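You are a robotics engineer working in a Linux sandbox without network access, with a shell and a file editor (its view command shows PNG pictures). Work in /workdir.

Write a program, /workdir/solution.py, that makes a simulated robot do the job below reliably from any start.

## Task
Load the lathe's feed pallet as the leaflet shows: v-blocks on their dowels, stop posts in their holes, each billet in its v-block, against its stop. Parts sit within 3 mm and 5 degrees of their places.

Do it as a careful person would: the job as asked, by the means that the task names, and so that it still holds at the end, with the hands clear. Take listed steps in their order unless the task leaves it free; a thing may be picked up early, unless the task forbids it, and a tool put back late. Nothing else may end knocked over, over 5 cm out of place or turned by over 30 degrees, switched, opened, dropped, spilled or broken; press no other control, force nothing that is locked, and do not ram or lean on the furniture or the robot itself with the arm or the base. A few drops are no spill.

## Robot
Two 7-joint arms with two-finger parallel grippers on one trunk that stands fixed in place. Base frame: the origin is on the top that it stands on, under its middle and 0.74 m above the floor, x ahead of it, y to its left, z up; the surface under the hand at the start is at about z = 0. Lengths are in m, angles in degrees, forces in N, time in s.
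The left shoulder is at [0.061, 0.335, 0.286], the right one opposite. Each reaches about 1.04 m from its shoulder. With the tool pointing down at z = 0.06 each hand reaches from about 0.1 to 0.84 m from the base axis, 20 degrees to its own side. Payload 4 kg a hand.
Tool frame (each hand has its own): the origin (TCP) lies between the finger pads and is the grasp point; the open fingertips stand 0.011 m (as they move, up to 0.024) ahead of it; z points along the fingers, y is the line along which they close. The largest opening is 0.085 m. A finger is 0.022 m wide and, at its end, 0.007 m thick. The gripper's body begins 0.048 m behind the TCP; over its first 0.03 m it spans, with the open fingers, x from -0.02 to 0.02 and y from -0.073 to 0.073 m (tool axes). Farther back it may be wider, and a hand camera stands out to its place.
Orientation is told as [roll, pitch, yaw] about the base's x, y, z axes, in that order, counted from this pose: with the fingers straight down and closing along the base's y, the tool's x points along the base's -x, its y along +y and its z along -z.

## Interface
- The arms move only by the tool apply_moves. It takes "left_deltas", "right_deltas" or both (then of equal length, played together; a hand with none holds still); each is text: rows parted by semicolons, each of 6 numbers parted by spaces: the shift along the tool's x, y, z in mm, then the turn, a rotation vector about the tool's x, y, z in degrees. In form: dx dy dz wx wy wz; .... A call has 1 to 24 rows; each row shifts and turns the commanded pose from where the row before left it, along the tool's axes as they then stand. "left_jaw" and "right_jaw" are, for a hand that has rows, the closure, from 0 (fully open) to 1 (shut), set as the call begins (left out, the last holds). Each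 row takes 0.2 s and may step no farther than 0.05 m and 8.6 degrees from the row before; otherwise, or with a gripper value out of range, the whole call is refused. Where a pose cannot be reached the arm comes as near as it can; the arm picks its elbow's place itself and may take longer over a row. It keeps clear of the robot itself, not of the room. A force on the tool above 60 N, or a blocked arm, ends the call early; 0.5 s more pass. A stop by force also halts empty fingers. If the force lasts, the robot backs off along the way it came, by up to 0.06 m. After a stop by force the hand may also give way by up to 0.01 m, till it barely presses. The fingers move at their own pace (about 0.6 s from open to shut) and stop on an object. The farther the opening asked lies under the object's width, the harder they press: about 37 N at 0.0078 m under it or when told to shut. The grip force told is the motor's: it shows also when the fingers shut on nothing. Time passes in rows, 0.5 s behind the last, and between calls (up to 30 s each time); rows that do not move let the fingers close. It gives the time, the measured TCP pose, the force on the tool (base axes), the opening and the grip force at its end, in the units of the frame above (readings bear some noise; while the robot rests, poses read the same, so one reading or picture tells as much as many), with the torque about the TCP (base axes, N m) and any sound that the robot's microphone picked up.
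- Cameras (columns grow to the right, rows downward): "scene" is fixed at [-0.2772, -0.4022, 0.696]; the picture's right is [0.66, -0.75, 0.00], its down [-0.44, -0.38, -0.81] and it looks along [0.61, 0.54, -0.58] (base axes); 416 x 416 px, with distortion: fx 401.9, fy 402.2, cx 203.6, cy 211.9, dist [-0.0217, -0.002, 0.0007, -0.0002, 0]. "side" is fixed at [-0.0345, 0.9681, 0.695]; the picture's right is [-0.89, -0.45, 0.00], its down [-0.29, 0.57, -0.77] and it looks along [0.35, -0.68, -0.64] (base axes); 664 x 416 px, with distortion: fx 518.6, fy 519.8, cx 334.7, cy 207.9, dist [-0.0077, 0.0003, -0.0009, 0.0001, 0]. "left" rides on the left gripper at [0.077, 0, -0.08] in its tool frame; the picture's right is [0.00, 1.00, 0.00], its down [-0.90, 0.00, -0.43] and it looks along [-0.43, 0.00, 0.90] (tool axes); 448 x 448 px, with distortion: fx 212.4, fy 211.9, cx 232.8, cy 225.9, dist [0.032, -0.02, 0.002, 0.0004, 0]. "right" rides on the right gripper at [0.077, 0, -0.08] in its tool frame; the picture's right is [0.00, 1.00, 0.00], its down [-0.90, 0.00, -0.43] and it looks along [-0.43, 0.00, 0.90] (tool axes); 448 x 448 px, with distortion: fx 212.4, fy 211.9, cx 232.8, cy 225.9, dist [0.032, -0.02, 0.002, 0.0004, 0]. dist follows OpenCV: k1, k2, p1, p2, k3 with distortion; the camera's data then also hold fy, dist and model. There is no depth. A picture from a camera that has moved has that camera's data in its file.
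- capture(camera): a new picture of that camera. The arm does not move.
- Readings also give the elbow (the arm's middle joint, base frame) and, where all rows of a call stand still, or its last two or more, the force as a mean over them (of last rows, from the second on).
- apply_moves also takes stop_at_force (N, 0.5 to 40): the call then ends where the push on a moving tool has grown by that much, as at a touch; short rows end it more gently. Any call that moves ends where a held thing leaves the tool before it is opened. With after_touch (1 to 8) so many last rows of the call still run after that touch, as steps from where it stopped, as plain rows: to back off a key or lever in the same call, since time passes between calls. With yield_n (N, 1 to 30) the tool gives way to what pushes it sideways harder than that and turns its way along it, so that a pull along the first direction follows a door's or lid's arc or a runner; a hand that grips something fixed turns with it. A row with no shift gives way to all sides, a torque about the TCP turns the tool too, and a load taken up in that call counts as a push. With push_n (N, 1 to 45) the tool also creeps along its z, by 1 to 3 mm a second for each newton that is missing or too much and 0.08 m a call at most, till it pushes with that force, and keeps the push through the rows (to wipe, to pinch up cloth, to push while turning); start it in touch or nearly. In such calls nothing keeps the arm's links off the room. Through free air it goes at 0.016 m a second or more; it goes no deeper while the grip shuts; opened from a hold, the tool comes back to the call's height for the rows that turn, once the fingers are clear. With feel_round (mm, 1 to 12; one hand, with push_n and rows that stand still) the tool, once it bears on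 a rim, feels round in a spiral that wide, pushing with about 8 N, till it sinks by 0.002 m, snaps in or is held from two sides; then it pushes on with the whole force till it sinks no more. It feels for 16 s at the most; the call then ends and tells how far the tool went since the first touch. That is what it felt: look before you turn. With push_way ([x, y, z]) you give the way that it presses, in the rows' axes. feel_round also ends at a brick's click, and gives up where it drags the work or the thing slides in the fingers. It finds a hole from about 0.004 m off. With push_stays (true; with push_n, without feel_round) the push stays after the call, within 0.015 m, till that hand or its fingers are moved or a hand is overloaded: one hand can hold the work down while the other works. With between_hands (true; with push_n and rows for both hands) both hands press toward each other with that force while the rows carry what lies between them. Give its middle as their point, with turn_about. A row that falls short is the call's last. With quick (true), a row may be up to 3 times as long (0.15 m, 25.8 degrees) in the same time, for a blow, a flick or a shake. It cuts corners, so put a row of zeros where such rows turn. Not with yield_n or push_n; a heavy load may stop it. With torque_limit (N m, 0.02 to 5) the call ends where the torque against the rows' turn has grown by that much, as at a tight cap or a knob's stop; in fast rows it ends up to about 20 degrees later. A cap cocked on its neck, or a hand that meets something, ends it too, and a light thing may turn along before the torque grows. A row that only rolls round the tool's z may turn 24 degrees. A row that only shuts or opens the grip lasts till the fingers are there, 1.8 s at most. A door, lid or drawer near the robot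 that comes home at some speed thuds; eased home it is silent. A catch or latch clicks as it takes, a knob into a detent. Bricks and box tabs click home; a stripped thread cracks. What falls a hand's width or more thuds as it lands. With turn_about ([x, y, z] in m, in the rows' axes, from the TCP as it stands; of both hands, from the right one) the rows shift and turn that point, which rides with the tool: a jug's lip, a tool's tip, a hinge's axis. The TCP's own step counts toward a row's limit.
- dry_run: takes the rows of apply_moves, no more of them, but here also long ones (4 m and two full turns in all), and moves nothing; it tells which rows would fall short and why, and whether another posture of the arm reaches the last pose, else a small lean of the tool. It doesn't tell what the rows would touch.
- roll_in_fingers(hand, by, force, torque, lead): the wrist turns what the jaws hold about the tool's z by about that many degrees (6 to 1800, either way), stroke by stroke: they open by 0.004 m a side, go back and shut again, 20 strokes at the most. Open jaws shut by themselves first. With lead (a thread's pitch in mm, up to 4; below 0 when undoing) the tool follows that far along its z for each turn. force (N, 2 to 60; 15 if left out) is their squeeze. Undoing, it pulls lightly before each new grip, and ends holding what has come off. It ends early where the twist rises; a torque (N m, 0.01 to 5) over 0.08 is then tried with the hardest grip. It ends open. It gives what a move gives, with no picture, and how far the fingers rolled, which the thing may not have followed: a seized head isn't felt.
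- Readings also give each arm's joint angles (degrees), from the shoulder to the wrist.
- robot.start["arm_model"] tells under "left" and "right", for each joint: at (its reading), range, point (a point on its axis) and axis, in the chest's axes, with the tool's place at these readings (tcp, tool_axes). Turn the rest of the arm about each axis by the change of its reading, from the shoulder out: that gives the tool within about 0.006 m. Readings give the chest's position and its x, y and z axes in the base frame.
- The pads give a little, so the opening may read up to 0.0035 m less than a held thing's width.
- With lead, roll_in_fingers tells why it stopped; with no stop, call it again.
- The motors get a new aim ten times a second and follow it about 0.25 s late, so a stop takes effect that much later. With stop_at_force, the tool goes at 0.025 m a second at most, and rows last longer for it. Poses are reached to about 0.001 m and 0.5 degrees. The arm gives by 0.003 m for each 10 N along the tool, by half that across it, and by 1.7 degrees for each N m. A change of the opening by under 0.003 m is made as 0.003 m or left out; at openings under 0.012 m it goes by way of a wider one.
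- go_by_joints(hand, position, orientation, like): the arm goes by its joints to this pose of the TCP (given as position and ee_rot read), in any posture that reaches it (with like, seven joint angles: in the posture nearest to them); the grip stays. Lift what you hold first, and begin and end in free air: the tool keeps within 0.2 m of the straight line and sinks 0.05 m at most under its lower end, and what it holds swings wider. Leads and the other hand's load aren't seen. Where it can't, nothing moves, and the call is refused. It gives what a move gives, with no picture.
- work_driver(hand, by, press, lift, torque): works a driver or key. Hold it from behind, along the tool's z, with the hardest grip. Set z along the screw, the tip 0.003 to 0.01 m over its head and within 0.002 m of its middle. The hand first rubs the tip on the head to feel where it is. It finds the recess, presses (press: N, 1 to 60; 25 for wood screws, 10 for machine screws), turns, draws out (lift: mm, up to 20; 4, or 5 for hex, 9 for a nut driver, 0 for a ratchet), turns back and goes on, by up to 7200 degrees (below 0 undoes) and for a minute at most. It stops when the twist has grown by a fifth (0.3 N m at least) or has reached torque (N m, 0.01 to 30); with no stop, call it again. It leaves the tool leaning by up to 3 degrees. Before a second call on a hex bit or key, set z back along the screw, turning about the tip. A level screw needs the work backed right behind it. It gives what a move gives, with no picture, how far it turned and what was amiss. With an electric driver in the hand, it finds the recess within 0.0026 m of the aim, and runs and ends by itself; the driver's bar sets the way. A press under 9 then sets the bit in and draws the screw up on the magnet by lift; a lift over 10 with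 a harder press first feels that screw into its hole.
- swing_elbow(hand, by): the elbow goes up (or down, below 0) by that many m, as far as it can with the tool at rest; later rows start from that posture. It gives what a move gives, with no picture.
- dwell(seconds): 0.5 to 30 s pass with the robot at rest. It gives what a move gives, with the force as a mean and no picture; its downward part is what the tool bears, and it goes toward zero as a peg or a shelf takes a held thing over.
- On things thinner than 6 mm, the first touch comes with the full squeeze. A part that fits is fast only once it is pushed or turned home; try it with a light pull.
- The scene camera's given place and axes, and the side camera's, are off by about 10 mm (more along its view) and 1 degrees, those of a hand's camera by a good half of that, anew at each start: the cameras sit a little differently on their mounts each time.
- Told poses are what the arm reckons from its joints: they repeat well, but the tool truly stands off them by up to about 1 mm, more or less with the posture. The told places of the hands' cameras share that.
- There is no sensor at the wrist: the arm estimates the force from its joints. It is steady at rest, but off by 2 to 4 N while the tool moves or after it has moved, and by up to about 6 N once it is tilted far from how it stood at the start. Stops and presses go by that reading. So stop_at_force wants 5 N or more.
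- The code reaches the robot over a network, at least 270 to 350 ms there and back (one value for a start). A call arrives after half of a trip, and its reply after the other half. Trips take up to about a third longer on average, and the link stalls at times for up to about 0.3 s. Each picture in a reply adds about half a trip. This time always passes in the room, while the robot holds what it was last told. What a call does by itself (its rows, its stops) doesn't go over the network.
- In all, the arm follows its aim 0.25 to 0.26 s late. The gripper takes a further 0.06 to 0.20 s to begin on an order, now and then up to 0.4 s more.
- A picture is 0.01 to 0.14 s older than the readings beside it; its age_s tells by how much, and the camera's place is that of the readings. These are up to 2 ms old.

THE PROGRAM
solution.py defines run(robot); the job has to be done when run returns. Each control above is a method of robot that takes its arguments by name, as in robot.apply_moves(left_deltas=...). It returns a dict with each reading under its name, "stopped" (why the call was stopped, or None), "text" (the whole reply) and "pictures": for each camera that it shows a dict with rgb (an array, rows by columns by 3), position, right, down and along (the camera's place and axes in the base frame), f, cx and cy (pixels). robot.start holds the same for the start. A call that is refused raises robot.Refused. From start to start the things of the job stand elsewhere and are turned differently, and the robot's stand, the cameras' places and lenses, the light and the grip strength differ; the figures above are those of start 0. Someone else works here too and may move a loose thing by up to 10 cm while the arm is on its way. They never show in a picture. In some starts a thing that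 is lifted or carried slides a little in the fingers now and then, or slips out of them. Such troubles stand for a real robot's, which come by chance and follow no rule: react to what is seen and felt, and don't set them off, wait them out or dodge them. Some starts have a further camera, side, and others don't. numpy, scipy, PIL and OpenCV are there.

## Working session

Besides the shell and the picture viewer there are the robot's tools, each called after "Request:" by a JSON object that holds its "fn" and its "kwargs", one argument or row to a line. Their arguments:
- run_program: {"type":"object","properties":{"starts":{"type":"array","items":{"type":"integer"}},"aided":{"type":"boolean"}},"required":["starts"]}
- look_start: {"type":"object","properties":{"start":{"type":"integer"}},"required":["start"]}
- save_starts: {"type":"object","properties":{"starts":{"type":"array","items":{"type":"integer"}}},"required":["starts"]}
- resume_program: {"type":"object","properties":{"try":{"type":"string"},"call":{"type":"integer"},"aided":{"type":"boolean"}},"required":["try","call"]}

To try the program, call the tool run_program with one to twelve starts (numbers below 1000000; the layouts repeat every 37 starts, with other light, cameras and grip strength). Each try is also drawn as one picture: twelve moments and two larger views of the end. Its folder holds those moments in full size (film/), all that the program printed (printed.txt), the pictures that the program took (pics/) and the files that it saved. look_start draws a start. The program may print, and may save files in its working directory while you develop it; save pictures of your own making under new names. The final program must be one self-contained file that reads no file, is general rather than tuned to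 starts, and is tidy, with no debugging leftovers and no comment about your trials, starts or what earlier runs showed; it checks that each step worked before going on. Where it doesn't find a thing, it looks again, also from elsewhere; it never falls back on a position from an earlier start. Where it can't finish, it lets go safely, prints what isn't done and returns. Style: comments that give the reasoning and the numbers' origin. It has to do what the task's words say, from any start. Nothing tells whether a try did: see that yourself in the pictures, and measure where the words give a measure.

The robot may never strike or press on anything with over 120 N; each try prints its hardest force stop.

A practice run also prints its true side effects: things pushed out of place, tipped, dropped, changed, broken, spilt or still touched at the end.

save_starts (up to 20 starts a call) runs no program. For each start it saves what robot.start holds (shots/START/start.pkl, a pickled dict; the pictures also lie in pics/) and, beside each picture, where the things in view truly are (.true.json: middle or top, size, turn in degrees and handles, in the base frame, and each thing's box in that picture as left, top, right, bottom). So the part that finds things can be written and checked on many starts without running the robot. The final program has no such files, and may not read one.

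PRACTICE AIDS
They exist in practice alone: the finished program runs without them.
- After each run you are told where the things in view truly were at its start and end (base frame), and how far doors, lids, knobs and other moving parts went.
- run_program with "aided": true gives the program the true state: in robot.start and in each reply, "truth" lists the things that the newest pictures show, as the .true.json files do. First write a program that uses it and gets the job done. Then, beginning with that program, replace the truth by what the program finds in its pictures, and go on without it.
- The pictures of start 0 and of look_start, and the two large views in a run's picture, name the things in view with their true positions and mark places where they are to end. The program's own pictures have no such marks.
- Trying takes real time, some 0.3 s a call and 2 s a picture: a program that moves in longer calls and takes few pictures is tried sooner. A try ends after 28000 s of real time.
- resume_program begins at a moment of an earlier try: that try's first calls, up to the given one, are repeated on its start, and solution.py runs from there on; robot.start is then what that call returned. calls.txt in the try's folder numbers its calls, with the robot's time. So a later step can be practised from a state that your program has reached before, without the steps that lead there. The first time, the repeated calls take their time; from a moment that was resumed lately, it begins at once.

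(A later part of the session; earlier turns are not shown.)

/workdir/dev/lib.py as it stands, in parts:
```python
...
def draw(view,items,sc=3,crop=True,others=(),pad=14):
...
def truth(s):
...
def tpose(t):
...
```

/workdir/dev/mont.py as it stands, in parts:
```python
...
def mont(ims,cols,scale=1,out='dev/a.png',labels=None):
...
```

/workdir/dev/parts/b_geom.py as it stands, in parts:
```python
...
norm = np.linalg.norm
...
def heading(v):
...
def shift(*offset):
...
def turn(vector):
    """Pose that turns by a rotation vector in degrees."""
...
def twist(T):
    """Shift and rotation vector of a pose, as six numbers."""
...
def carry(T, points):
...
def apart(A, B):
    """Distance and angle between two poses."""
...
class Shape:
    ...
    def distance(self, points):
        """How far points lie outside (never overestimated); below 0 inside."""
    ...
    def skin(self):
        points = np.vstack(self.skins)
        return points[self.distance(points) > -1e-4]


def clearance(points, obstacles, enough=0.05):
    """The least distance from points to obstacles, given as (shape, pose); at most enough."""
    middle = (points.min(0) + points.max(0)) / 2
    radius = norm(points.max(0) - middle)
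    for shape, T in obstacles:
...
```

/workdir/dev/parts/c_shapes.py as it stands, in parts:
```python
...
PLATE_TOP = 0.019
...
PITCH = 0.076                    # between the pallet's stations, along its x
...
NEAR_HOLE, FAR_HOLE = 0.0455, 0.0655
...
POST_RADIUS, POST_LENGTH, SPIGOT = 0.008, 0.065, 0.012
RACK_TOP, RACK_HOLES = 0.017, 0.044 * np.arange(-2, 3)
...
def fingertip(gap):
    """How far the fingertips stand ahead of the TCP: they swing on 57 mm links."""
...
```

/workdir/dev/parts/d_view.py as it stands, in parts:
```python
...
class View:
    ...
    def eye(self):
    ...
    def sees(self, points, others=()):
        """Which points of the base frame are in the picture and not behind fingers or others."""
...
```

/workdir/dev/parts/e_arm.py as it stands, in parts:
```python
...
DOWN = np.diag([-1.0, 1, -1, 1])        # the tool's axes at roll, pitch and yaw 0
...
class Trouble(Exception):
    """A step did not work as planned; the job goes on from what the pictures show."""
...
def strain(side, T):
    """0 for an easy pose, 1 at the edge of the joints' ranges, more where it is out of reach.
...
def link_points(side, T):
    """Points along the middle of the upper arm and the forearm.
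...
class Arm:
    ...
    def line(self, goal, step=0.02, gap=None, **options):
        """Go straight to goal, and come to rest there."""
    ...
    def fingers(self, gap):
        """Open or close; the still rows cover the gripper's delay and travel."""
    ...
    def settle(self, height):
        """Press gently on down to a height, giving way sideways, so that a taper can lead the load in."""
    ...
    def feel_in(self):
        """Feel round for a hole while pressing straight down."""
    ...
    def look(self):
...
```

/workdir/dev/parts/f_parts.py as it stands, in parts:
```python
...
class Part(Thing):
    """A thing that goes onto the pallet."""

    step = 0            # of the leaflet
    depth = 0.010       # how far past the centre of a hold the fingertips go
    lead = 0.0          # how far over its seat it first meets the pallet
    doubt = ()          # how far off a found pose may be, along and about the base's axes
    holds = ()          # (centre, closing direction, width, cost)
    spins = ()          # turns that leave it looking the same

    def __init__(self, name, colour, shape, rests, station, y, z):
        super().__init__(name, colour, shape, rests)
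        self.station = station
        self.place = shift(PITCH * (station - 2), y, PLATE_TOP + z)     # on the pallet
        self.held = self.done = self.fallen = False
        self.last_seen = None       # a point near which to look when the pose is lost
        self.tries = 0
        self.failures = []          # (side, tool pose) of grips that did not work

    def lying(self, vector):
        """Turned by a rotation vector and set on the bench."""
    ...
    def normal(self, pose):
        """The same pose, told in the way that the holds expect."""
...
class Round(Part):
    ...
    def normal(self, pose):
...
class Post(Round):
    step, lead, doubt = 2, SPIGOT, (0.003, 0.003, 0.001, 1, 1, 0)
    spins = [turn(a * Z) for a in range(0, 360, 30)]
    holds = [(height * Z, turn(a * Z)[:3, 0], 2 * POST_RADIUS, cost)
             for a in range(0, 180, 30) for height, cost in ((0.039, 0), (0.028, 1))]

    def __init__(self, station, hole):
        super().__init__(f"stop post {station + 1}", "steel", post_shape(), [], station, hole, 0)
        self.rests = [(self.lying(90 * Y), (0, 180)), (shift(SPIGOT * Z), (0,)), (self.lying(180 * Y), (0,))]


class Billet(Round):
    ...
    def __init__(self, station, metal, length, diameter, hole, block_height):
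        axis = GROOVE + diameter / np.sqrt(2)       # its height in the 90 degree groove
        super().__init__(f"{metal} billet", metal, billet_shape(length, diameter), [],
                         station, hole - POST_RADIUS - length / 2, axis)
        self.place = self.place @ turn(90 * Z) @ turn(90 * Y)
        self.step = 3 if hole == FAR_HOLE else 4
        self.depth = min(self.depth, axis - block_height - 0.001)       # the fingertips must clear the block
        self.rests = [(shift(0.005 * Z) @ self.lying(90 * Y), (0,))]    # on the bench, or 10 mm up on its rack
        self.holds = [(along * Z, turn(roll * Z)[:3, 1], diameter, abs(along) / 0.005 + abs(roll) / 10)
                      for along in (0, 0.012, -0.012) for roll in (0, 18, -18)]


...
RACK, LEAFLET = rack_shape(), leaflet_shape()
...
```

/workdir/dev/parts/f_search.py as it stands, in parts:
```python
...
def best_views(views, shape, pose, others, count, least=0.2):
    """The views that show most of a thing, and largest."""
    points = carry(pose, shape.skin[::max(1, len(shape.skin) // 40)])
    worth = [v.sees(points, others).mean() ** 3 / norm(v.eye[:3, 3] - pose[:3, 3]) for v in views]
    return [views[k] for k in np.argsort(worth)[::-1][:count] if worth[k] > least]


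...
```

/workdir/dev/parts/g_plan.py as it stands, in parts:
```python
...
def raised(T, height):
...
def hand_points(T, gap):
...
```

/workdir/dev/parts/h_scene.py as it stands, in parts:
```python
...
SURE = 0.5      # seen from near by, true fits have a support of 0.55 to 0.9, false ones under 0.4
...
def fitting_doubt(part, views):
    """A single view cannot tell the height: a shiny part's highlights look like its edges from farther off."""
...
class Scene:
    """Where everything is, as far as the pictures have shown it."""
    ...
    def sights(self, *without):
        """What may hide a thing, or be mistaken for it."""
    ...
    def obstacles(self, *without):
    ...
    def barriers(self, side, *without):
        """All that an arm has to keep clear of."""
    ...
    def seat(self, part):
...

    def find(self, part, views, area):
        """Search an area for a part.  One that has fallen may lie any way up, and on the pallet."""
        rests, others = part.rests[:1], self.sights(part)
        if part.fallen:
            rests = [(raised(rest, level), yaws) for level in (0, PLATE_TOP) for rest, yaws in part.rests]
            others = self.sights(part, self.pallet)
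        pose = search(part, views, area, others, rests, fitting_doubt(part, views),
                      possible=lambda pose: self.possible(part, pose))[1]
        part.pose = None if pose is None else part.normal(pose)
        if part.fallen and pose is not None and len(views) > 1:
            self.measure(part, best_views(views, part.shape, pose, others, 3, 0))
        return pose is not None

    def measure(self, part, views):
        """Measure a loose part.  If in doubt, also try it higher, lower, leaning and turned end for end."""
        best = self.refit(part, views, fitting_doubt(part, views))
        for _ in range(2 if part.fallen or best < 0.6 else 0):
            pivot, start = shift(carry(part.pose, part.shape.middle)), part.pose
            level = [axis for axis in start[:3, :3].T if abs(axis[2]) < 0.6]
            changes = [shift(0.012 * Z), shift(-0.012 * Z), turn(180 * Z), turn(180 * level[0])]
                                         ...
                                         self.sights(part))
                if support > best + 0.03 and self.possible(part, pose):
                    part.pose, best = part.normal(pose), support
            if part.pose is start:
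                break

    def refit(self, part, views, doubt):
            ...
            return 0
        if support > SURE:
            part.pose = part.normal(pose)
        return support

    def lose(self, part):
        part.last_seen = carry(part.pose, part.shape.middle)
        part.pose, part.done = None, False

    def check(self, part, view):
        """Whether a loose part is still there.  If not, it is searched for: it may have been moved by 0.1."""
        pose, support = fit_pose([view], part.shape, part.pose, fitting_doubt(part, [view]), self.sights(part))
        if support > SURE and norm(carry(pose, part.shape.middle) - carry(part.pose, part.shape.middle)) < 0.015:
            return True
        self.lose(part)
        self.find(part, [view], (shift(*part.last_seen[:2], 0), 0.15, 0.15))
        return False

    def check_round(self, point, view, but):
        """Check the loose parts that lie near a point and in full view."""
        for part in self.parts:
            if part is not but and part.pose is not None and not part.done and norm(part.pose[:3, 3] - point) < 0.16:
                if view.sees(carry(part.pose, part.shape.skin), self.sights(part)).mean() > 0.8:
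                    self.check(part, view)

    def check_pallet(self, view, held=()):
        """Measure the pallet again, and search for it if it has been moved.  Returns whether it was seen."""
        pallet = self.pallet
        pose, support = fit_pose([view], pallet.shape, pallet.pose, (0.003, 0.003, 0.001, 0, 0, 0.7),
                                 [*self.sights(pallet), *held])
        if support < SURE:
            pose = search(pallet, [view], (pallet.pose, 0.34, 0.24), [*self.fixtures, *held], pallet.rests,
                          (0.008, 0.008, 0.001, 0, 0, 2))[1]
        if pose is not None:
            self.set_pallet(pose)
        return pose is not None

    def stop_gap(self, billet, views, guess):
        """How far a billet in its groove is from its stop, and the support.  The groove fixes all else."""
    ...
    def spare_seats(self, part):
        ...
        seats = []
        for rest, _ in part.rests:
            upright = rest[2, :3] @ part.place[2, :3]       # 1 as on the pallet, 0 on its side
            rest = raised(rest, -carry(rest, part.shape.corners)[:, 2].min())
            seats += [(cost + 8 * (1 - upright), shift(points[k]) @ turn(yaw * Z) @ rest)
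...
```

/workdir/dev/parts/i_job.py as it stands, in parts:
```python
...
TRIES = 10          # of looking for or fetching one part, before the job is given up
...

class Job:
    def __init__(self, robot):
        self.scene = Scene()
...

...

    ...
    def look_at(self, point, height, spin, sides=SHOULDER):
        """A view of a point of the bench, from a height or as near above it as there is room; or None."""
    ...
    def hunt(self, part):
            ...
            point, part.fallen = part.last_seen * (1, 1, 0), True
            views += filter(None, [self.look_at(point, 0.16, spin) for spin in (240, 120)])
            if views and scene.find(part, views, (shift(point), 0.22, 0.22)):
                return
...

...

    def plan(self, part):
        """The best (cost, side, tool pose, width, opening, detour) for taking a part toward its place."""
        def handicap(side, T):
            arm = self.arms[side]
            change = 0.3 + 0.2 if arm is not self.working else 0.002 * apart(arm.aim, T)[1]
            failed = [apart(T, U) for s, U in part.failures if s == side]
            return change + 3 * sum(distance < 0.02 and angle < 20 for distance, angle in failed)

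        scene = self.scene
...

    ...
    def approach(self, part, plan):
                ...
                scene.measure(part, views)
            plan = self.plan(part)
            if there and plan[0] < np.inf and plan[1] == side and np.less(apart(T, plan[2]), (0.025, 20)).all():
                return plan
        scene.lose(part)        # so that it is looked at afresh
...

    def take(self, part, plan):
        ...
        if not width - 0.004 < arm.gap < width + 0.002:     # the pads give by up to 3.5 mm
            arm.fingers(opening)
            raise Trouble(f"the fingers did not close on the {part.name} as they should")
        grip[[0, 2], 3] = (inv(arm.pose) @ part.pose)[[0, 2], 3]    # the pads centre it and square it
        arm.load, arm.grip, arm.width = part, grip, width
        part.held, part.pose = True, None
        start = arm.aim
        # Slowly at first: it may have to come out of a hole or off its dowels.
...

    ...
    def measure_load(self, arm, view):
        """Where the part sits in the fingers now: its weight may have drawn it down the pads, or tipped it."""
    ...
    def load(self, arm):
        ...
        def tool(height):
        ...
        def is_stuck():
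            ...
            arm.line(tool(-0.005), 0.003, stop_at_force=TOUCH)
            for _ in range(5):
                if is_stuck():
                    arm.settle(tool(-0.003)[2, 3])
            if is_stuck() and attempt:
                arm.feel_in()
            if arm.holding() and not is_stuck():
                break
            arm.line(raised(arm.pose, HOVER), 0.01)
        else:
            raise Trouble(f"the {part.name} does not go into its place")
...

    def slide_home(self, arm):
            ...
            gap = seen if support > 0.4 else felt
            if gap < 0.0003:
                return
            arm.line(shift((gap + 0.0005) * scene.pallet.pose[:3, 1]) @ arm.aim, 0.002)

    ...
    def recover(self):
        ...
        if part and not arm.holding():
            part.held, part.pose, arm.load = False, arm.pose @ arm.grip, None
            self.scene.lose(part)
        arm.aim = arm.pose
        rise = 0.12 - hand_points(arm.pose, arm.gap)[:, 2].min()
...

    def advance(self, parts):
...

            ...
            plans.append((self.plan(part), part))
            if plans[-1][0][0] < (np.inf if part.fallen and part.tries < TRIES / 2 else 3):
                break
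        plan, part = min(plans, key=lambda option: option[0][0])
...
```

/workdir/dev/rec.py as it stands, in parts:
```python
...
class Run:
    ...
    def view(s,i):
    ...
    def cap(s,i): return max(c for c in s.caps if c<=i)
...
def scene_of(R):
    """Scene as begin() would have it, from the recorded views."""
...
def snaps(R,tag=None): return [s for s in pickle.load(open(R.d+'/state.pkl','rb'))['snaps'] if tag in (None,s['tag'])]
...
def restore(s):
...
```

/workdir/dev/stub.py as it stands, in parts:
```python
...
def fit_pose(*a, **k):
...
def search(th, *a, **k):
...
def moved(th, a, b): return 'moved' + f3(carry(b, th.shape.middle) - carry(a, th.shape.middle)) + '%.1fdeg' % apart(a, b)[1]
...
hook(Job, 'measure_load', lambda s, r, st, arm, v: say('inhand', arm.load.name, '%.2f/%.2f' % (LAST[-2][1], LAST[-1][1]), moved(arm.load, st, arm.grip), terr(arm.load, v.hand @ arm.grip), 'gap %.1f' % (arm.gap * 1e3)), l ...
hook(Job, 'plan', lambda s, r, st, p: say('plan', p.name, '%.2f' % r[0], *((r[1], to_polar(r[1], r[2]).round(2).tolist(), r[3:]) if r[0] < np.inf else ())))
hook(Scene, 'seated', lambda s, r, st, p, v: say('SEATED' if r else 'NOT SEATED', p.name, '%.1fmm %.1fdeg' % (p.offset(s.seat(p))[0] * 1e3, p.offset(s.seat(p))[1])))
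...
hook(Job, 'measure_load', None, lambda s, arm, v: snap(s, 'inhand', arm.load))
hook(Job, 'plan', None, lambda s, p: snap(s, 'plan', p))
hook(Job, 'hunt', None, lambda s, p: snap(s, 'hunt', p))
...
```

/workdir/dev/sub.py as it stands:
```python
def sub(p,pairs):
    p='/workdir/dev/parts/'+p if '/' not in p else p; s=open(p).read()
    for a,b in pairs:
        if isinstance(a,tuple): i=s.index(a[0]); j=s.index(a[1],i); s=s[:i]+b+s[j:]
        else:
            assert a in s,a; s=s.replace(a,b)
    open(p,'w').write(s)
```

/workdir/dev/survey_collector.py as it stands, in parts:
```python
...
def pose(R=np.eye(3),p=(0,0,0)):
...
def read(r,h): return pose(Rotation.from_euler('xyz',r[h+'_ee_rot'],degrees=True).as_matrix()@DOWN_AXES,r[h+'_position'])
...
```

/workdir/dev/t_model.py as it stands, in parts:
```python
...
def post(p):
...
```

```bash
cd /workdir; grep -h "search.*billet" runs/018_start14/log.txt | head -6 | cut -c1-150;  grep -h "refit nylon\|refit alum" runs/018_start14/log.txt | head -4 | cut -c1-120; grep -B6 -A1 "GONE stop post 2" runs/018_start31/log.txt | head -9 | cut -c1-130; python3 - <<'E'
exec(open('/workdir/dev/rec.py').read())
R=Run('018_start31'); s=[x for x in snaps(R) if x['call']<176][-1]; S,p=restore(s); p=S.parts[6]
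ims=[]
for c in (174,176):
    v=R.view(R.cap(c)); P,sup=fit_pose([v],p.shape,p.pose,p.doubt,S.sights(p)); print(c,sup,carry(P,p.shape.middle)*1e3,carry(p.pose,p.shape.middle)*1e3)
    ims.append(draw(v,[(p.shape,P)],3,True,S.sights(p),60)[:500,:500])
R=Run('018_start19'); ims+=[R.file[R.cap(c)] for c in (229,231)]
R=Run('018_start14'); ims+=[R.file[R.caps[c]] for c in (5,6)]
mont(ims,3)
E
```

```text
49 125s search brass billet 0.54 (323.4 -208.8 20.7) up(-1.0 0.0 -0.0) err(5.4 1.2 -1.3) tilt 0
49 125s search copper billet 0.58 (480.6 -129.4 13.6) up(-1.0 -0.0 -0.0) err(1.6 1.6 -0.4) tilt 146
49 125s search nylon billet 0.50 (378.1 -208.7 27.8) up(-1.0 0.0 -0.0) err(184.1 55.3 7.8) tilt 0
49 125s search aluminium billet 0.22 None 
49 125s search steel billet 0.33 (507.8 -81.8 16.8) up(-1.0 0.0 0.0) err(-0.2 -3.8 0.8) tilt 76
279 756s search aluminium billet 0.42 (196.3 -266.2 27.3) up(-1.0 0.0 -0.1) err(-183.7 -56.2 -6.7) tilt 0
289 784s refit aluminium billet 0.76 moved(-2.9 -1.4 -6.2)11.6deg err(-147.4 -122.1 -14.1) tilt 0
294 796s refit aluminium billet 0.00 moved(-1.7 0.9 -7.6)0.7deg err(-149.1 -121.3 -21.7) tilt 0
303 816s refit nylon billet 0.61 moved(-1.2 -0.6 6.0)0.5deg err(140.9 122.8 13.8) tilt 3
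314 850s refit nylon billet 0.53 moved(1.4 2.0 1.5)3.0deg err(142.3 124.8 15.2) tilt 3
168 344s guarded touch off (0.7 0.1 3.2) 0.2deg F (0.1 -1.6 0.0)
172 350s pallet 0.90 moved(-0.1 0.3 -0.0)0.0deg err(0.7 0.4 0.0) tilt 0
172 350s refit stop post 1 0.74 moved(0.4 -0.2 -0.3)1.2deg err(-0.5 -0.5 0.3) tilt 0
172 350s SEATED stop post 1 0.7mm 1.2deg
172 350s plan stop post 2 0.21 left [0.48, -23.83, 0.07, 0.88, 7.95, 173.68] (0.016, 0.032, False)
176 356s search stop post 2 0.22 None 
176 356s GONE stop post 2
176 356s TROUBLE the stop post 2 is not where it was
174 0.6761143856785353 [464.61 156.37  37.4 ] [464.35 156.89  37.5 ]
176 0.4608937320604679 [465.04 156.23  37.17] [464.35 156.89  37.5 ]
```

View /workdir/dev/a.png

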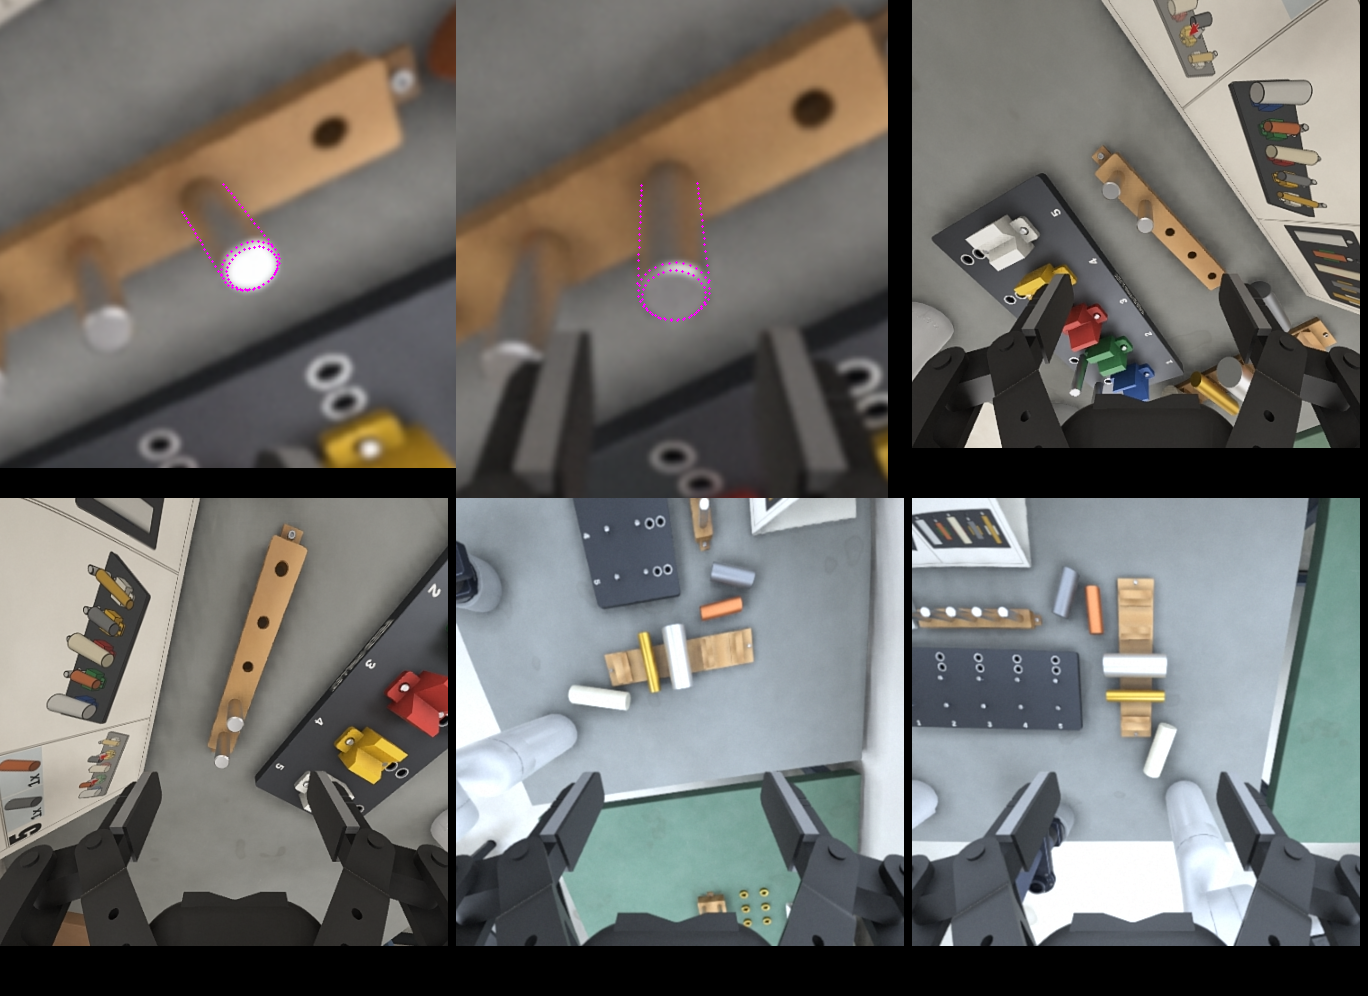

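```bash
cd /workdir; python3 dev/brief.py 018 13 23 | grep -v TRUESLIDE | cut -c1-135; cat > dev/t_holes.py <<'E'
exec(open('/workdir/dev/rec.py').read())
# support of a post fit at rack holes and pallet holes, occupied against empty
D={}
for run in sys.argv[1:]:
    R=Run(run); SN=[s for s in snaps(R,'refit') if 5<=s['part']<10]
    for s in SN[::2]:
        S,p=restore(s); k=R.caps.index(R.cap(s['call'])); V=[R.view(c) for c in R.caps[k-1:k+1]]
        if V[0].gap<.05: continue
        C=np.array([t['centre'] for v in V for t in v.truth if 'post' in t['name']])
        H=[('rack',S.rack.pose@shift(0,y,RACK_TOP)) for y in RACK_HOLES]+[('pallet',S.pallet.pose@shift(PITCH*i,y,PLATE_TOP)) for i in range(-2,3) for y in (NEAR_HOLE,FAR_HOLE)]
        for kind,T in H:
            c=carry(T,p.shape.middle); occ=norm(C-c,axis=1).min()<.005
            oth=[o for o in S.sights(p) if not(o[0].barrel and norm(carry(o[1],o[0].middle)-c)<.005)]
            if clearance(carry(T,p.shape.middle)[None],oth)<.006: continue
            W=best_views(V,p.shape,T,oth,2,.6)
            if not W or min(norm(v.eye[:3,3]-c) for v in W)>.3: continue
            D.setdefault((kind,occ,len(W)),[]).append(fit_pose(W,p.shape,T,(.001,.001,.0005,1,1,0),oth,False)[1])
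for k,v in sorted(D.items()): print(k,len(v),np.percentile(v,[0,2,10,50,90,98,100]))
E
python3 dev/t_holes.py 018_start{11,14,15,16,17,18,20,22,31}
```

```text
== 13
  30 55s search pallet 0.31 (226.1 217.2 15.6) up(0.0 0.0 1.0) err(4.1 1.2 0.6) tilt 0
  80 189s TROUBLE lifting the green v-block, the hand was stopped in row 7 (left hand): the held thing left the tool; the commanded pos
  81 192s HUNT green v-block
  175 380s TROUBLE the left hand was stopped in row 22 (left hand): the held thing left the tool; the commanded pose is now the measure
  176 382s HUNT stop post 1
  180 391s refit stop post 1 0.55 moved(0.2 0.0 0.8)1.3deg err(4.7 1.6 -1.0) tilt 90
  180 391s plan stop post 1 10.31 left [0.6, -73.3, 0.03, 6.68, 34.36, 169.0] (0.016, 0.032, False)
  182 408s search aluminium billet 0.22 None
  182 408s GONE aluminium billet
  184 411s refit stop post 1 0.51 moved(-4.8 5.5 1.8)3.9deg err(-0.1 7.1 0.8) tilt 90
  184 411s plan stop post 1 10.61 right [0.46, 72.85, 0.03, -9.22, 23.24, 201.64] (0.016, 0.032, False)
  191 447s plan stop post 1 14.76 right [0.38, 67.79, 0.03, -3.53, 7.18, 206.15] (0.016, 0.032, True)
  195 467s ASIDE stop post 1
  203 482s plan stop post 1 8.51 right [0.55, 64.29, 0.03, 40.54, 19.52, 295.71] (0.016, 0.032, False)
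  224 520s plan stop post 1 8.90 right [0.53, 68.58, 0.03, 32.58, 12.78, 291.42] (0.016, 0.032, False)
  246 563s plan stop post 1 8.69 right [0.53, 68.58, 0.03, 32.58, 12.78, 291.42] (0.016, 0.032, False)
  268 607s plan stop post 1 8.73 right [0.53, 68.58, 0.03, 32.58, 12.78, 291.42] (0.016, 0.032, False)
  268 607s plan stop post 5 6.09 left [0.58, -13.19, 0.07, 9.87, 33.58, 163.62] (0.016, 0.032, False)
  289 668s plan stop post 1 8.98 right [0.53, 68.58, 0.03, 32.58, 12.78, 291.42] (0.016, 0.032, False)
  295 684s plan stop post 1 8.43 right [0.53, 68.57, 0.03, 32.58, 12.79, 291.43] (0.016, 0.032, False)
  300 697s TROUBLE the right hand was stopped in row 4 (right hand): the held thing left the tool; the commanded pose is now the measur
  301 699s HUNT stop post 1
  305 706s plan stop post 1 9.73 right [0.48, 66.74, 0.03, 34.45, 6.18, 280.18] (0.016, 0.032, False)
  310 743s plan stop post 1 8.80 right [0.48, 66.71, 0.03, 34.37, 6.62, 280.91] (0.016, 0.032, False)
  314 753s TROUBLE lifting the stop post 1, the hand was stopped in row 7 (right hand): the held thing left the tool; the commanded pos
  315 756s HUNT stop post 1
  319 763s plan stop post 1 14.63 right [0.48, 87.16, 0.03, 0.0, 0.0, 75.97] (0.016, 0.032, True)
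  323 791s refit stop post 1 0.00 moved(-2.3 1.4 -3.9)2.7deg err(-2.4 1.1 -4.4) tilt 90
  323 791s plan stop post 1 14.54 right [0.48, 87.23, 0.03, 0.0, 0.0, 78.14] (0.016, 0.032, True)
  327 822s ASIDE stop post 1
  335 835s plan stop post 1 11.84 right [0.53, 68.58, 0.03, 32.58, 12.78, 291.42] (0.016, 0.032, False)
  340 863s plan stop post 1 11.78 right [0.53, 68.42, 0.03, 32.55, 12.87, 291.58] (0.016, 0.032, False)
  357 918s HUNT aluminium billet
  410 1028s plan brass billet 6.04 left [0.7, -58.75, 0.03, -21.09, 13.42, 237.53] (0.025, 0.041, False)
  505 1234s cpu 254
== 23
  30 54s search pallet 0.43 (267.3 219.2 26.3) up(-0.0 -0.0 1.0) err(2.3 1.2 11.3) tilt 0
  182 363s TROUBLE the left hand was stopped in row 1 (left hand): the held thing left the tool; the commanded pose is now the measured
  183 365s HUNT stop post 2
  187 373s plan stop post 2 inf
  230 489s plan stop post 2 14.19 left [0.4, 12.22, 0.03, -34.88, -2.87, 94.7] (0.016, 0.023, False)
  234 516s plan stop post 2 16.99 left [0.46, -11.49, 0.03, 0.0, -0.0, 117.5] (0.016, 0.023, True)
  238 534s plan stop post 2 13.12 left [0.4, 12.18, 0.03, -34.91, -2.53, 94.15] (0.016, 0.023, False)
  242 560s refit stop post 2 0.72 moved(0.4 -0.2 -3.1)1.7deg err(-0.1 0.4 -3.0) tilt 90
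  242 560s plan stop post 2 16.98 left [0.46, -11.49, 0.03, 0.0, -0.0, 118.9] (0.016, 0.023, True)
  246 576s plan stop post 2 13.18 left [0.4, 12.19, 0.03, -34.91, -2.56, 94.19] (0.016, 0.023, False)
  246 576s TROUBLE there is no way to take the stop post 2
  247 601s HUNT stop post 2
  251 611s refit stop post 2 0.70 moved(1.4 0.7 3.9)8.9deg err(1.8 2.9 2.1) tilt 90
  251 611s plan stop post 2 17.09 left [0.44, -5.89, 0.03, -7.31, -3.24, 113.9] (0.016, 0.023, True)
  255 640s plan stop post 2 13.51 left [0.4, 12.16, 0.03, -34.91, -2.55, 94.18] (0.016, 0.023, False)
  259 666s plan stop post 2 16.89 left [0.44, -6.1, 0.03, -7.41, -3.01, 112.11] (0.016, 0.023, True)
  263 692s plan stop post 2 13.07 left [0.4, 12.15, 0.03, -34.89, -2.76, 94.52] (0.016, 0.023, False)
  267 715s plan stop post 2 13.29 left [0.4, 12.15, 0.03, -34.89, -2.75, 94.51] (0.016, 0.023, False)
  335 866s TROUBLE the left hand was stopped in row 6 (left hand): the held thing left the tool; the commanded pose is now the measured
  336 867s HUNT brass billet
  366 926s plan nylon billet 8.13 left [0.52, -79.99, 0.04, -7.21, 22.79, 147.86] (0.04, 0.056, False)
  453 1106s cpu 324
```

```bash
cd /workdir; sed -i 's/for s in SN\[::2\]/for s in SN/' dev/t_holes.py; python3 - <<'E'
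exec(open('/workdir/dev/rec.py').read())
R=Run('018_start11'); print([(s['call'],s['part']) for s in snaps(R,'refit')][8:16], R.caps[36:50]); print([R.view(c).gap for c in R.caps[36:50]])
E
time python3 dev/t_holes.py 018_start{11,14,15,16,17,18,20,22,31}
```

```text
[(128, 4), (143, 4), (147, 5), (164, 5), (168, 6), (182, 6), (186, 7), (200, 7)] [126, 128, 134, 136, 142, 145, 147, 153, 155, 163, 166, 168, 174, 176]
[0.0853, 0.064, 0.048, 0.048, 0.056, 0.0853, 0.0316, 0.0159, 0.0159, 0.024, 0.0853, 0.0316, 0.0156, 0.0156]
real	0m6.615s
user	0m6.556s
sys	0m0.188s
```

```bash
cd /workdir; python3 - <<'E'
exec(open('/workdir/dev/sub.py').read())
sub('b_geom.py',[('''        return points[self.distance(points) > -1e-4]
''','''        return points[self.distance(points) > -1e-4]

    @cached_property
    def probes(self):
        """Some fifty points spread evenly over the surface."""
        return self.skin[np.unique(np.round(self.skin / self.radius * 4), axis=0, return_index=True)[1]]
''')])
sub('f_search.py',[('points = carry(pose, shape.skin[::max(1, len(shape.skin) // 40)])','points = carry(pose, shape.probes)')])
sub('h_scene.py',[('view.sees(carry(part.pose, part.shape.skin), self.sights(part)).mean() > 0.8','view.sees(carry(part.pose, part.shape.probes), self.sights(part)).mean() > 0.85')])
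E
python3 -c "
exec(open('/workdir/dev/lib.py').read())
S=Scene(); print([(len(t.shape.probes),len(t.shape.skin)) for t in (S.pallet,S.rack,*S.parts[::5])],len(LEAFLET.probes)); print((S.parts[5].shape.probes[:,2]>0.002).mean())"
time python3 dev/t_holes.py 018_start{11,14,15,16,17,18,20,22,31}
```

```text
[(54, 872), (46, 620), (90, 240), (50, 180), (50, 106)] 70
0.72
('pallet', np.False_, 1) 76 [0.06 0.07 0.13 0.31 0.52 0.65 0.69]
('pallet', np.False_, 2) 63 [0.12 0.17 0.21 0.33 0.43 0.46 0.48]
('pallet', np.True_, 1) 19 [0.62 0.63 0.69 0.77 0.86 0.87 0.87]
('pallet', np.True_, 2) 27 [0.51 0.53 0.57 0.74 0.84 0.88 0.9 ]
('rack', np.False_, 1) 11 [0.11 0.13 0.17 0.2  0.26 0.29 0.3 ]
('rack', np.False_, 2) 71 [0.05 0.05 0.09 0.19 0.28 0.34 0.44]
('rack', np.True_, 1) 27 [0.58 0.58 0.61 0.71 0.85 0.87 0.88]
('rack', np.True_, 2) 110 [0.49 0.5  0.59 0.73 0.8  0.83 0.84]
real	0m9.117s
user	0m9.175s
sys	0m0.133s
```

```bash
cd /workdir; python3 - <<'E'
exec(open('/workdir/dev/sub.py').read())
sub('f_parts.py',[
('''    spins = ()          # turns that leave it looking the same
''','''    spins = ()          # turns that leave it looking the same
    faint = 0.5         # the least support with which it shows where it is expected
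'''),
('''        self.last_seen = None       # a point near which to look when the pose is lost
''','''        self.last_seen = None       # a point near which to look when the pose is lost
        self.last_rest = None       # the pose that it was taken from, or lost from
'''),
('''    spins = [turn(a * Z) for a in range(0, 360, 30)]
''','''    faint = 0.38        # it mirrors the rack and the bench
    spins = [turn(a * Z) for a in range(0, 360, 30)]
'''),
('self.rests = [(self.lying(90 * Y), (0, 180)), (shift(SPIGOT * Z), (0,)), (self.lying(180 * Y), (0,))]','self.rests = [(self.lying(90 * Y), (0, 180))]'),
('''        self.step = 3 if hole''','''        self.length, self.diameter = length, diameter
        self.step = 3 if hole'''),
])
sub('h_scene.py',[
(('    def find(self, part','    def measure'),'''    def lodged(self, part, pose):
        """Whether a fallen part could lie so: on something, and not in it."""
        points = carry(pose, part.shape.skin)
        return -0.005 < min(points[:, 2].min(), clearance(points, self.obstacles(part))) < 0.008

    def find_upright(self, post, views):
        """A post may drop back into a hole, and upright it is too slim to be found by its colour."""
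        for start in (post.last_rest, self.seat(post)):
            near = best_views(views, post.shape, start, self.sights(post), 3, 0.6)
            if len(near) > 1:       # in a single view, a hole's ring can pass for the post's head
                pose, support = fit_pose(near, post.shape, start, post.doubt, self.sights(post), search=False)
                if support > SURE:
                    post.pose, post.fallen = pose, abs(pose[2, 2]) < 0.9
                    return True
        return False

    def find(self, part, views, area):
        """Search an area for a part.  One that has fallen may lie any way up, and on other things."""
        if isinstance(part, Post) and self.find_upright(part, views):
            return True
        rests, others, possible = part.rests[:1], self.sights(part), self.possible
        if part.fallen:
            rests = [(raised(rest, level * PLATE_TOP), yaws) for level in range(3) for rest, yaws in part.rests]
            others, possible = self.sights(part, self.pallet), self.lodged
        pose = search(part, views, area, others, rests, fitting_doubt(part, views),
                      possible=lambda pose: possible(part, pose))[1]
        part.pose = None if pose is None else part.normal(pose)
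        if part.fallen and pose is not None and len(views) > 1:
            self.measure(part, best_views(views, part.shape, pose, others, 3, 0))
        return pose is not None

'''),
('''                if support > best + 0.03 and self.possible(part, pose):''','''                if support > best + 0.03 and self.lodged(part, pose):'''),
('''        if support > SURE:
            part.pose = part.normal(pose)
        return support
''','''        if support > part.faint:
            part.pose = part.normal(pose)
        return support
'''),
(('    def lose(self','    def check_pallet'),'''    def lose(self, part):
        part.last_seen, part.last_rest = carry(part.pose, part.shape.middle), part.pose
        part.pose, part.done = None, False

    def tell_apart(self, billet, diameter):
        """In bright light aluminium and nylon look alike; the diameter that the fingers felt tells which it is."""
        for other in self.parts:
            if (isinstance(other, Billet) and not other.done and other.length == billet.length
                    and abs(other.diameter - diameter) < 0.001):
                billet.pose, other.pose = other.pose, billet.pose
                return True
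        return False

    def check(self, part, view):
        """Whether a loose part is still there.  If not, it is searched for: it may have been moved by 0.1."""
        pose, support = fit_pose([view], part.shape, part.pose, fitting_doubt(part, [view]), self.sights(part))
        if support > part.faint and norm(carry(pose, part.shape.middle) - carry(part.pose, part.shape.middle)) < 0.015:
            return True
        self.lose(part)
        self.find(part, [view], (shift(*part.last_seen[:2], 0), 0.15, 0.15))
        return False

    def check_round(self, point, view, but):
        """Follow the blocks and billets that lie near a point and in full view, in case one was moved."""
        for part in self.parts:
            if part is but or part.pose is None or part.done or isinstance(part, Post):
                continue
            points = carry(part.pose, part.shape.probes)
            if norm(points.mean(0) - point) < 0.16 and view.sees(points, self.sights(part)).mean() > 0.85:
                if not self.check(part, view) and part.pose is None:
                    part.pose = part.last_rest      # it stays an obstacle till it is seen elsewhere

'''),
(('        for rest, _ in part.rests:\n            upright','            rest = raised(rest'),'''        rests = [turn(twist(part.place)[3:])] + [rest for rest, _ in part.rests]
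        for rest in {tuple(rest[2, :3].round(2)): rest for rest in rests}.values():
            upright = rest[2, :3] @ part.place[2, :3]       # 1 as on the pallet, 0 on its side
'''),
])
sub('i_job.py',[
('''            views += filter(None, [self.look_at(point, 0.16, spin) for spin in (240, 120)])
''','''            spins = np.array([290, 180, 70]) + 15 * (part.tries % 3 - 1)    # never quite the same views twice
            views += filter(None, [self.look_at(point, 0.16, spin) for spin in spins])
'''),
('''    def plan(self, part):
        """The best (cost, side, tool pose, width, opening, detour) for taking a part toward its place."""
''','''    def plan(self, part, begun=None):
        """The best (cost, side, tool pose, width, opening, detour) for taking a part toward its place.

        A plan that is begun is kept to, unless another is much better.
        """
'''),
('''            return change + 3 * sum(distance < 0.02 and angle < 20 for distance, angle in failed)
''','''            anew = 4 if begun and not same_grip(begun[1:3], (side, T)) else 0
            return change + anew + 3 * sum(same_grip(failure, (side, T)) for failure in part.failures)
'''),
('''            failed = [apart(T, U) for s, U in part.failures if s == side]
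''',''),
('''            plan = self.plan(part)
            if there and plan[0] < np.inf and plan[1] == side and np.less(apart(T, plan[2]), (0.025, 20)).all():
''','''            plan = self.plan(part, plan if there else None)
            if there and plan[0] < np.inf and same_grip(plan[1:3], (side, T)):
'''),
('''class Job:
''','''def same_grip(a, b):
    """Whether two grips, each a side and a tool pose, are nearly the same."""
    return a[0] == b[0] and np.less(apart(a[1], b[1]), (0.025, 20)).all()


class Job:
'''),
('''            arm.fingers(opening)
            raise Trouble(f"the fingers did not close''','''            felt = arm.gap
            arm.fingers(opening)
            if isinstance(part, Billet) and self.scene.tell_apart(part, felt):
                raise Trouble(f"what looked like the {part.name} is another")
            self.scene.lose(part)
            raise Trouble(f"the fingers did not close'''),
('''        part.held, part.pose = True, None
''','''        part.held, part.last_rest, part.pose = True, part.pose, None
'''),
('''            part.held, part.pose, arm.load = False, arm.pose @ arm.grip, None
            self.scene.lose(part)
''','''            part.held, part.last_seen, arm.load = False, carry(arm.pose @ arm.grip, part.shape.middle), None
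'''),
('''            for _ in range(5):
                if is_stuck():
                    arm.settle(tool(-0.003)[2, 3])
            if is_stuck() and attempt:
                arm.feel_in()
''','''            if is_stuck():
                for _ in range(5):
                    if is_stuck():
                        arm.settle(tool(-0.003)[2, 3])
                if is_stuck() and attempt:
                    arm.feel_in()
                self.measure_load(arm, arm.look())      # the pressing may only have pushed it up the pads
'''),
('''            if gap < 0.0003:
                return
            arm.line(shift((gap + 0.0005) * scene''','''            if gap < 0.0004:
                return
            arm.line(shift((gap + 0.0001) * scene'''),
('''            if plans[-1][0][0] < (np.inf if part.fallen and part.tries < TRIES / 2 else 3):
''','''            if plans[-1][0][0] < 3 or part.fallen and part.tries < TRIES / 2:
'''),
])
E
sed -i "s/hook(Job, 'plan', lambda s, r, st, p: say/hook(Job, 'plan', lambda s, r, st, p, *a: say/; s/hook(Job, 'plan', None, lambda s, p: snap/hook(Job, 'plan', None, lambda s, p, *a: snap/" dev/stub.py
cat > /tmp/t1.py <<'E'
exec(open('/workdir/dev/rec.py').read())
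for run in sys.argv[1:]:
  R=Run(run)
  for s in snaps(R,'hunt'):
    S,p=restore(s); caps=[c for c in R.caps if c>s['call']][:2]; V=[R.view(c) for c in caps]; p.fallen=True
    prev=[x['parts'][s['part']][0] for x in snaps(R) if x['call']<=s['call'] and x['parts'][s['part']][0] is not None]
    if not prev: continue
    p.last_rest=prev[-1]; a=V[0].hand; pt=(a[:3,3]-a[:3,2]*a[2,3]/a[2,2]); t0=time.time()
    ok=S.find(p,V,(shift(pt),.22,.22))
    if ok:
        c=carry(p.pose,p.shape.middle); t=min((t for v in V for t in v.truth if p.name[:6] in t['name']),key=lambda t:norm(c-t['centre']))
    print(run,s['call'],p.name,ok and ((c-t['centre'])*1e3,p.pose[2,:3],t['tilt']),'%.0fs'%(time.time()-t0),flush=True)
E
python3 /tmp/t1.py 018_start{13,19,23,31} 017_start{4,13,21}
```

```text
018_start13 81 green v-block (array([-1.06,  0.03, -0.05]), array([-0.02,  0.01,  1.  ]), 0) 9s
018_start13 176 stop post 1 (array([-1.93,  0.41,  0.21]), array([-1.  , -0.  , -0.08]), 90) 3s
018_start13 301 stop post 1 (array([-0.51,  0.17, -1.29]), array([-1.  ,  0.  , -0.05]), 90) 4s
018_start13 315 stop post 1 (array([-0.13, -0.33, -0.45]), array([-1.  , -0.  , -0.01]), 90) 3s
018_start13 357 aluminium billet (array([-0.19,  0.43, -0.76]), array([-1.  ,  0.  , -0.07]), 18) 1s
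018_start19 225 stop post 4 (array([ 0.11, -0.32, -1.22]), array([-0., -0.,  1.]), 0) 0s
018_start19 236 stop post 4 False 2s
018_start19 246 stop post 4 False 1s
018_start19 256 stop post 4 False 2s
018_start23 183 stop post 2 (array([-0.99,  1.  ,  1.24]), array([-1.  , -0.  , -0.09]), 90) 4s
018_start23 247 stop post 2 (array([-1.11,  0.87, -0.12]), array([-1.  ,  0.  , -0.02]), 90) 0s
018_start23 336 brass billet (array([ 0.35,  1.  , -1.99]), array([-1.  , -0.  ,  0.07]), 25) 2s
018_start31 177 stop post 2 (array([-0.47,  0.44, -1.19]), array([-0.01,  0.  ,  1.  ]), 0) 0s
018_start31 248 stop post 2 False 2s
018_start31 254 stop post 2 False 1s
017_start4 401 copper billet (array([-1.12, -0.57, -1.45]), array([-1.  ,  0.  , -0.01]), 23) 1s
017_start13 244 stop post 4 (array([-2.7 ,  5.86, -3.93]), array([-1., -0., -0.]), 90) 3s
017_start21 268 aluminium billet (array([ 0.49, -0.19, -0.5 ]), array([-1.  ,  0.  , -0.01]), 26) 1s
```

```bash
cd /workdir; cat > /tmp/t2.py <<'E'
exec(open('/workdir/dev/rec.py').read())
R=Run('012_start5'); S=scene_of(R); p=[p for p in S.parts if p.colour=='red'][0]
p.pose=tpose([t for t in truth(5) if 'red' in t['name']][0])
for q in S.parts:
    if q.colour in('blue','white','yellow'): q.pose=None
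obs=S.barriers('right',p)
for gap,off in ((.066,(0,0)),(0.0,(-.008,-.034)),(0.0,(0,0))):
  out=[]
  for lx in range(-50,51,10):
    for ly in range(-60,1,5):
        for spin in range(0,360,15):
            T=turn([lx,ly,0])@turn(spin*Z)@DOWN
            T[:3,3]=p.pose[:3,3]+(*off,0.016)-fingertip(gap)*T[:3,2]
            if strain('right',T)>1.15: continue
            c=min(clearance(hand_points(T,gap),obs,.03),clearance(link_points('right',T),obs,.1)-.065)
            if c>0: out.append((c*1e3,lx,ly,spin,strain('right',T),heading(T[:3,1]),np.degrees(np.arcsin(T[2,1]))))
  out=np.array(sorted(out,reverse=True)); print(gap,off,len(out)); print(out[:6]); 
  if len(out): print(out[np.argsort(abs(out[:,-1]))[:8]])
E
python3 /tmp/t2.py
```

```text
0.066 (0, 0) 9
[[  6.25 -40.   -35.   210.     0.75 -67.06  51.72]
 [  5.08 -30.   -30.   210.     0.67 -64.95  40.67]
 [  4.27 -40.   -40.   210.     0.34 -70.94  53.72]
 [  2.31 -50.   -40.   210.     1.12 -70.52  62.72]
 [  1.42 -30.   -30.   195.     0.67 -83.03  35.75]
 [  1.18 -40.   -35.   195.     0.75 -88.17  45.9 ]]
[[  0.06 -20.   -25.   195.     0.8  -79.61  25.28]
 [  1.42 -30.   -30.   195.     0.67 -83.03  35.75]
 [  5.08 -30.   -30.   210.     0.67 -64.95  40.67]
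 [  1.18 -40.   -35.   195.     0.75 -88.17  45.9 ]
 [  6.25 -40.   -35.   210.     0.75 -67.06  51.72]
 [  4.27 -40.   -40.   210.     0.34 -70.94  53.72]
 [  0.65 -50.   -40.   195.     1.12 -96.36  55.43]
 [  0.37 -40.   -45.   210.     0.05 -75.39  55.45]]
0.0 (-0.008, -0.034) 0
[]
0.0 (0, 0) 13
[[  6.73 -30.   -30.   210.     0.62 -64.95  40.67]
 [  5.1  -40.   -35.   210.     0.7  -67.06  51.72]
 [  3.97 -30.   -35.   210.     0.17 -67.52  42.81]
 [  3.49 -30.   -30.   225.     0.62 -45.    42.43]
 [  2.9  -40.   -35.   195.     0.7  -88.17  45.9 ]
 [  2.57 -50.   -40.   195.     1.04 -96.36  55.43]]
[[  0.89 -20.   -25.   195.     0.74 -79.61  25.28]
 [  0.31 -20.   -25.   210.     0.74 -63.4   29.59]
 [  2.4  -30.   -30.   195.     0.62 -83.03  35.75]
 [  6.73 -30.   -30.   210.     0.62 -64.95  40.67]
 [  3.49 -30.   -30.   225.     0.62 -45.    42.43]
 [  3.97 -30.   -35.   210.     0.17 -67.52  42.81]
 [  2.9  -40.   -35.   195.     0.7  -88.17  45.9 ]
 [  0.48 -30.   -35.   225.     0.17 -46.93  45.92]]
```

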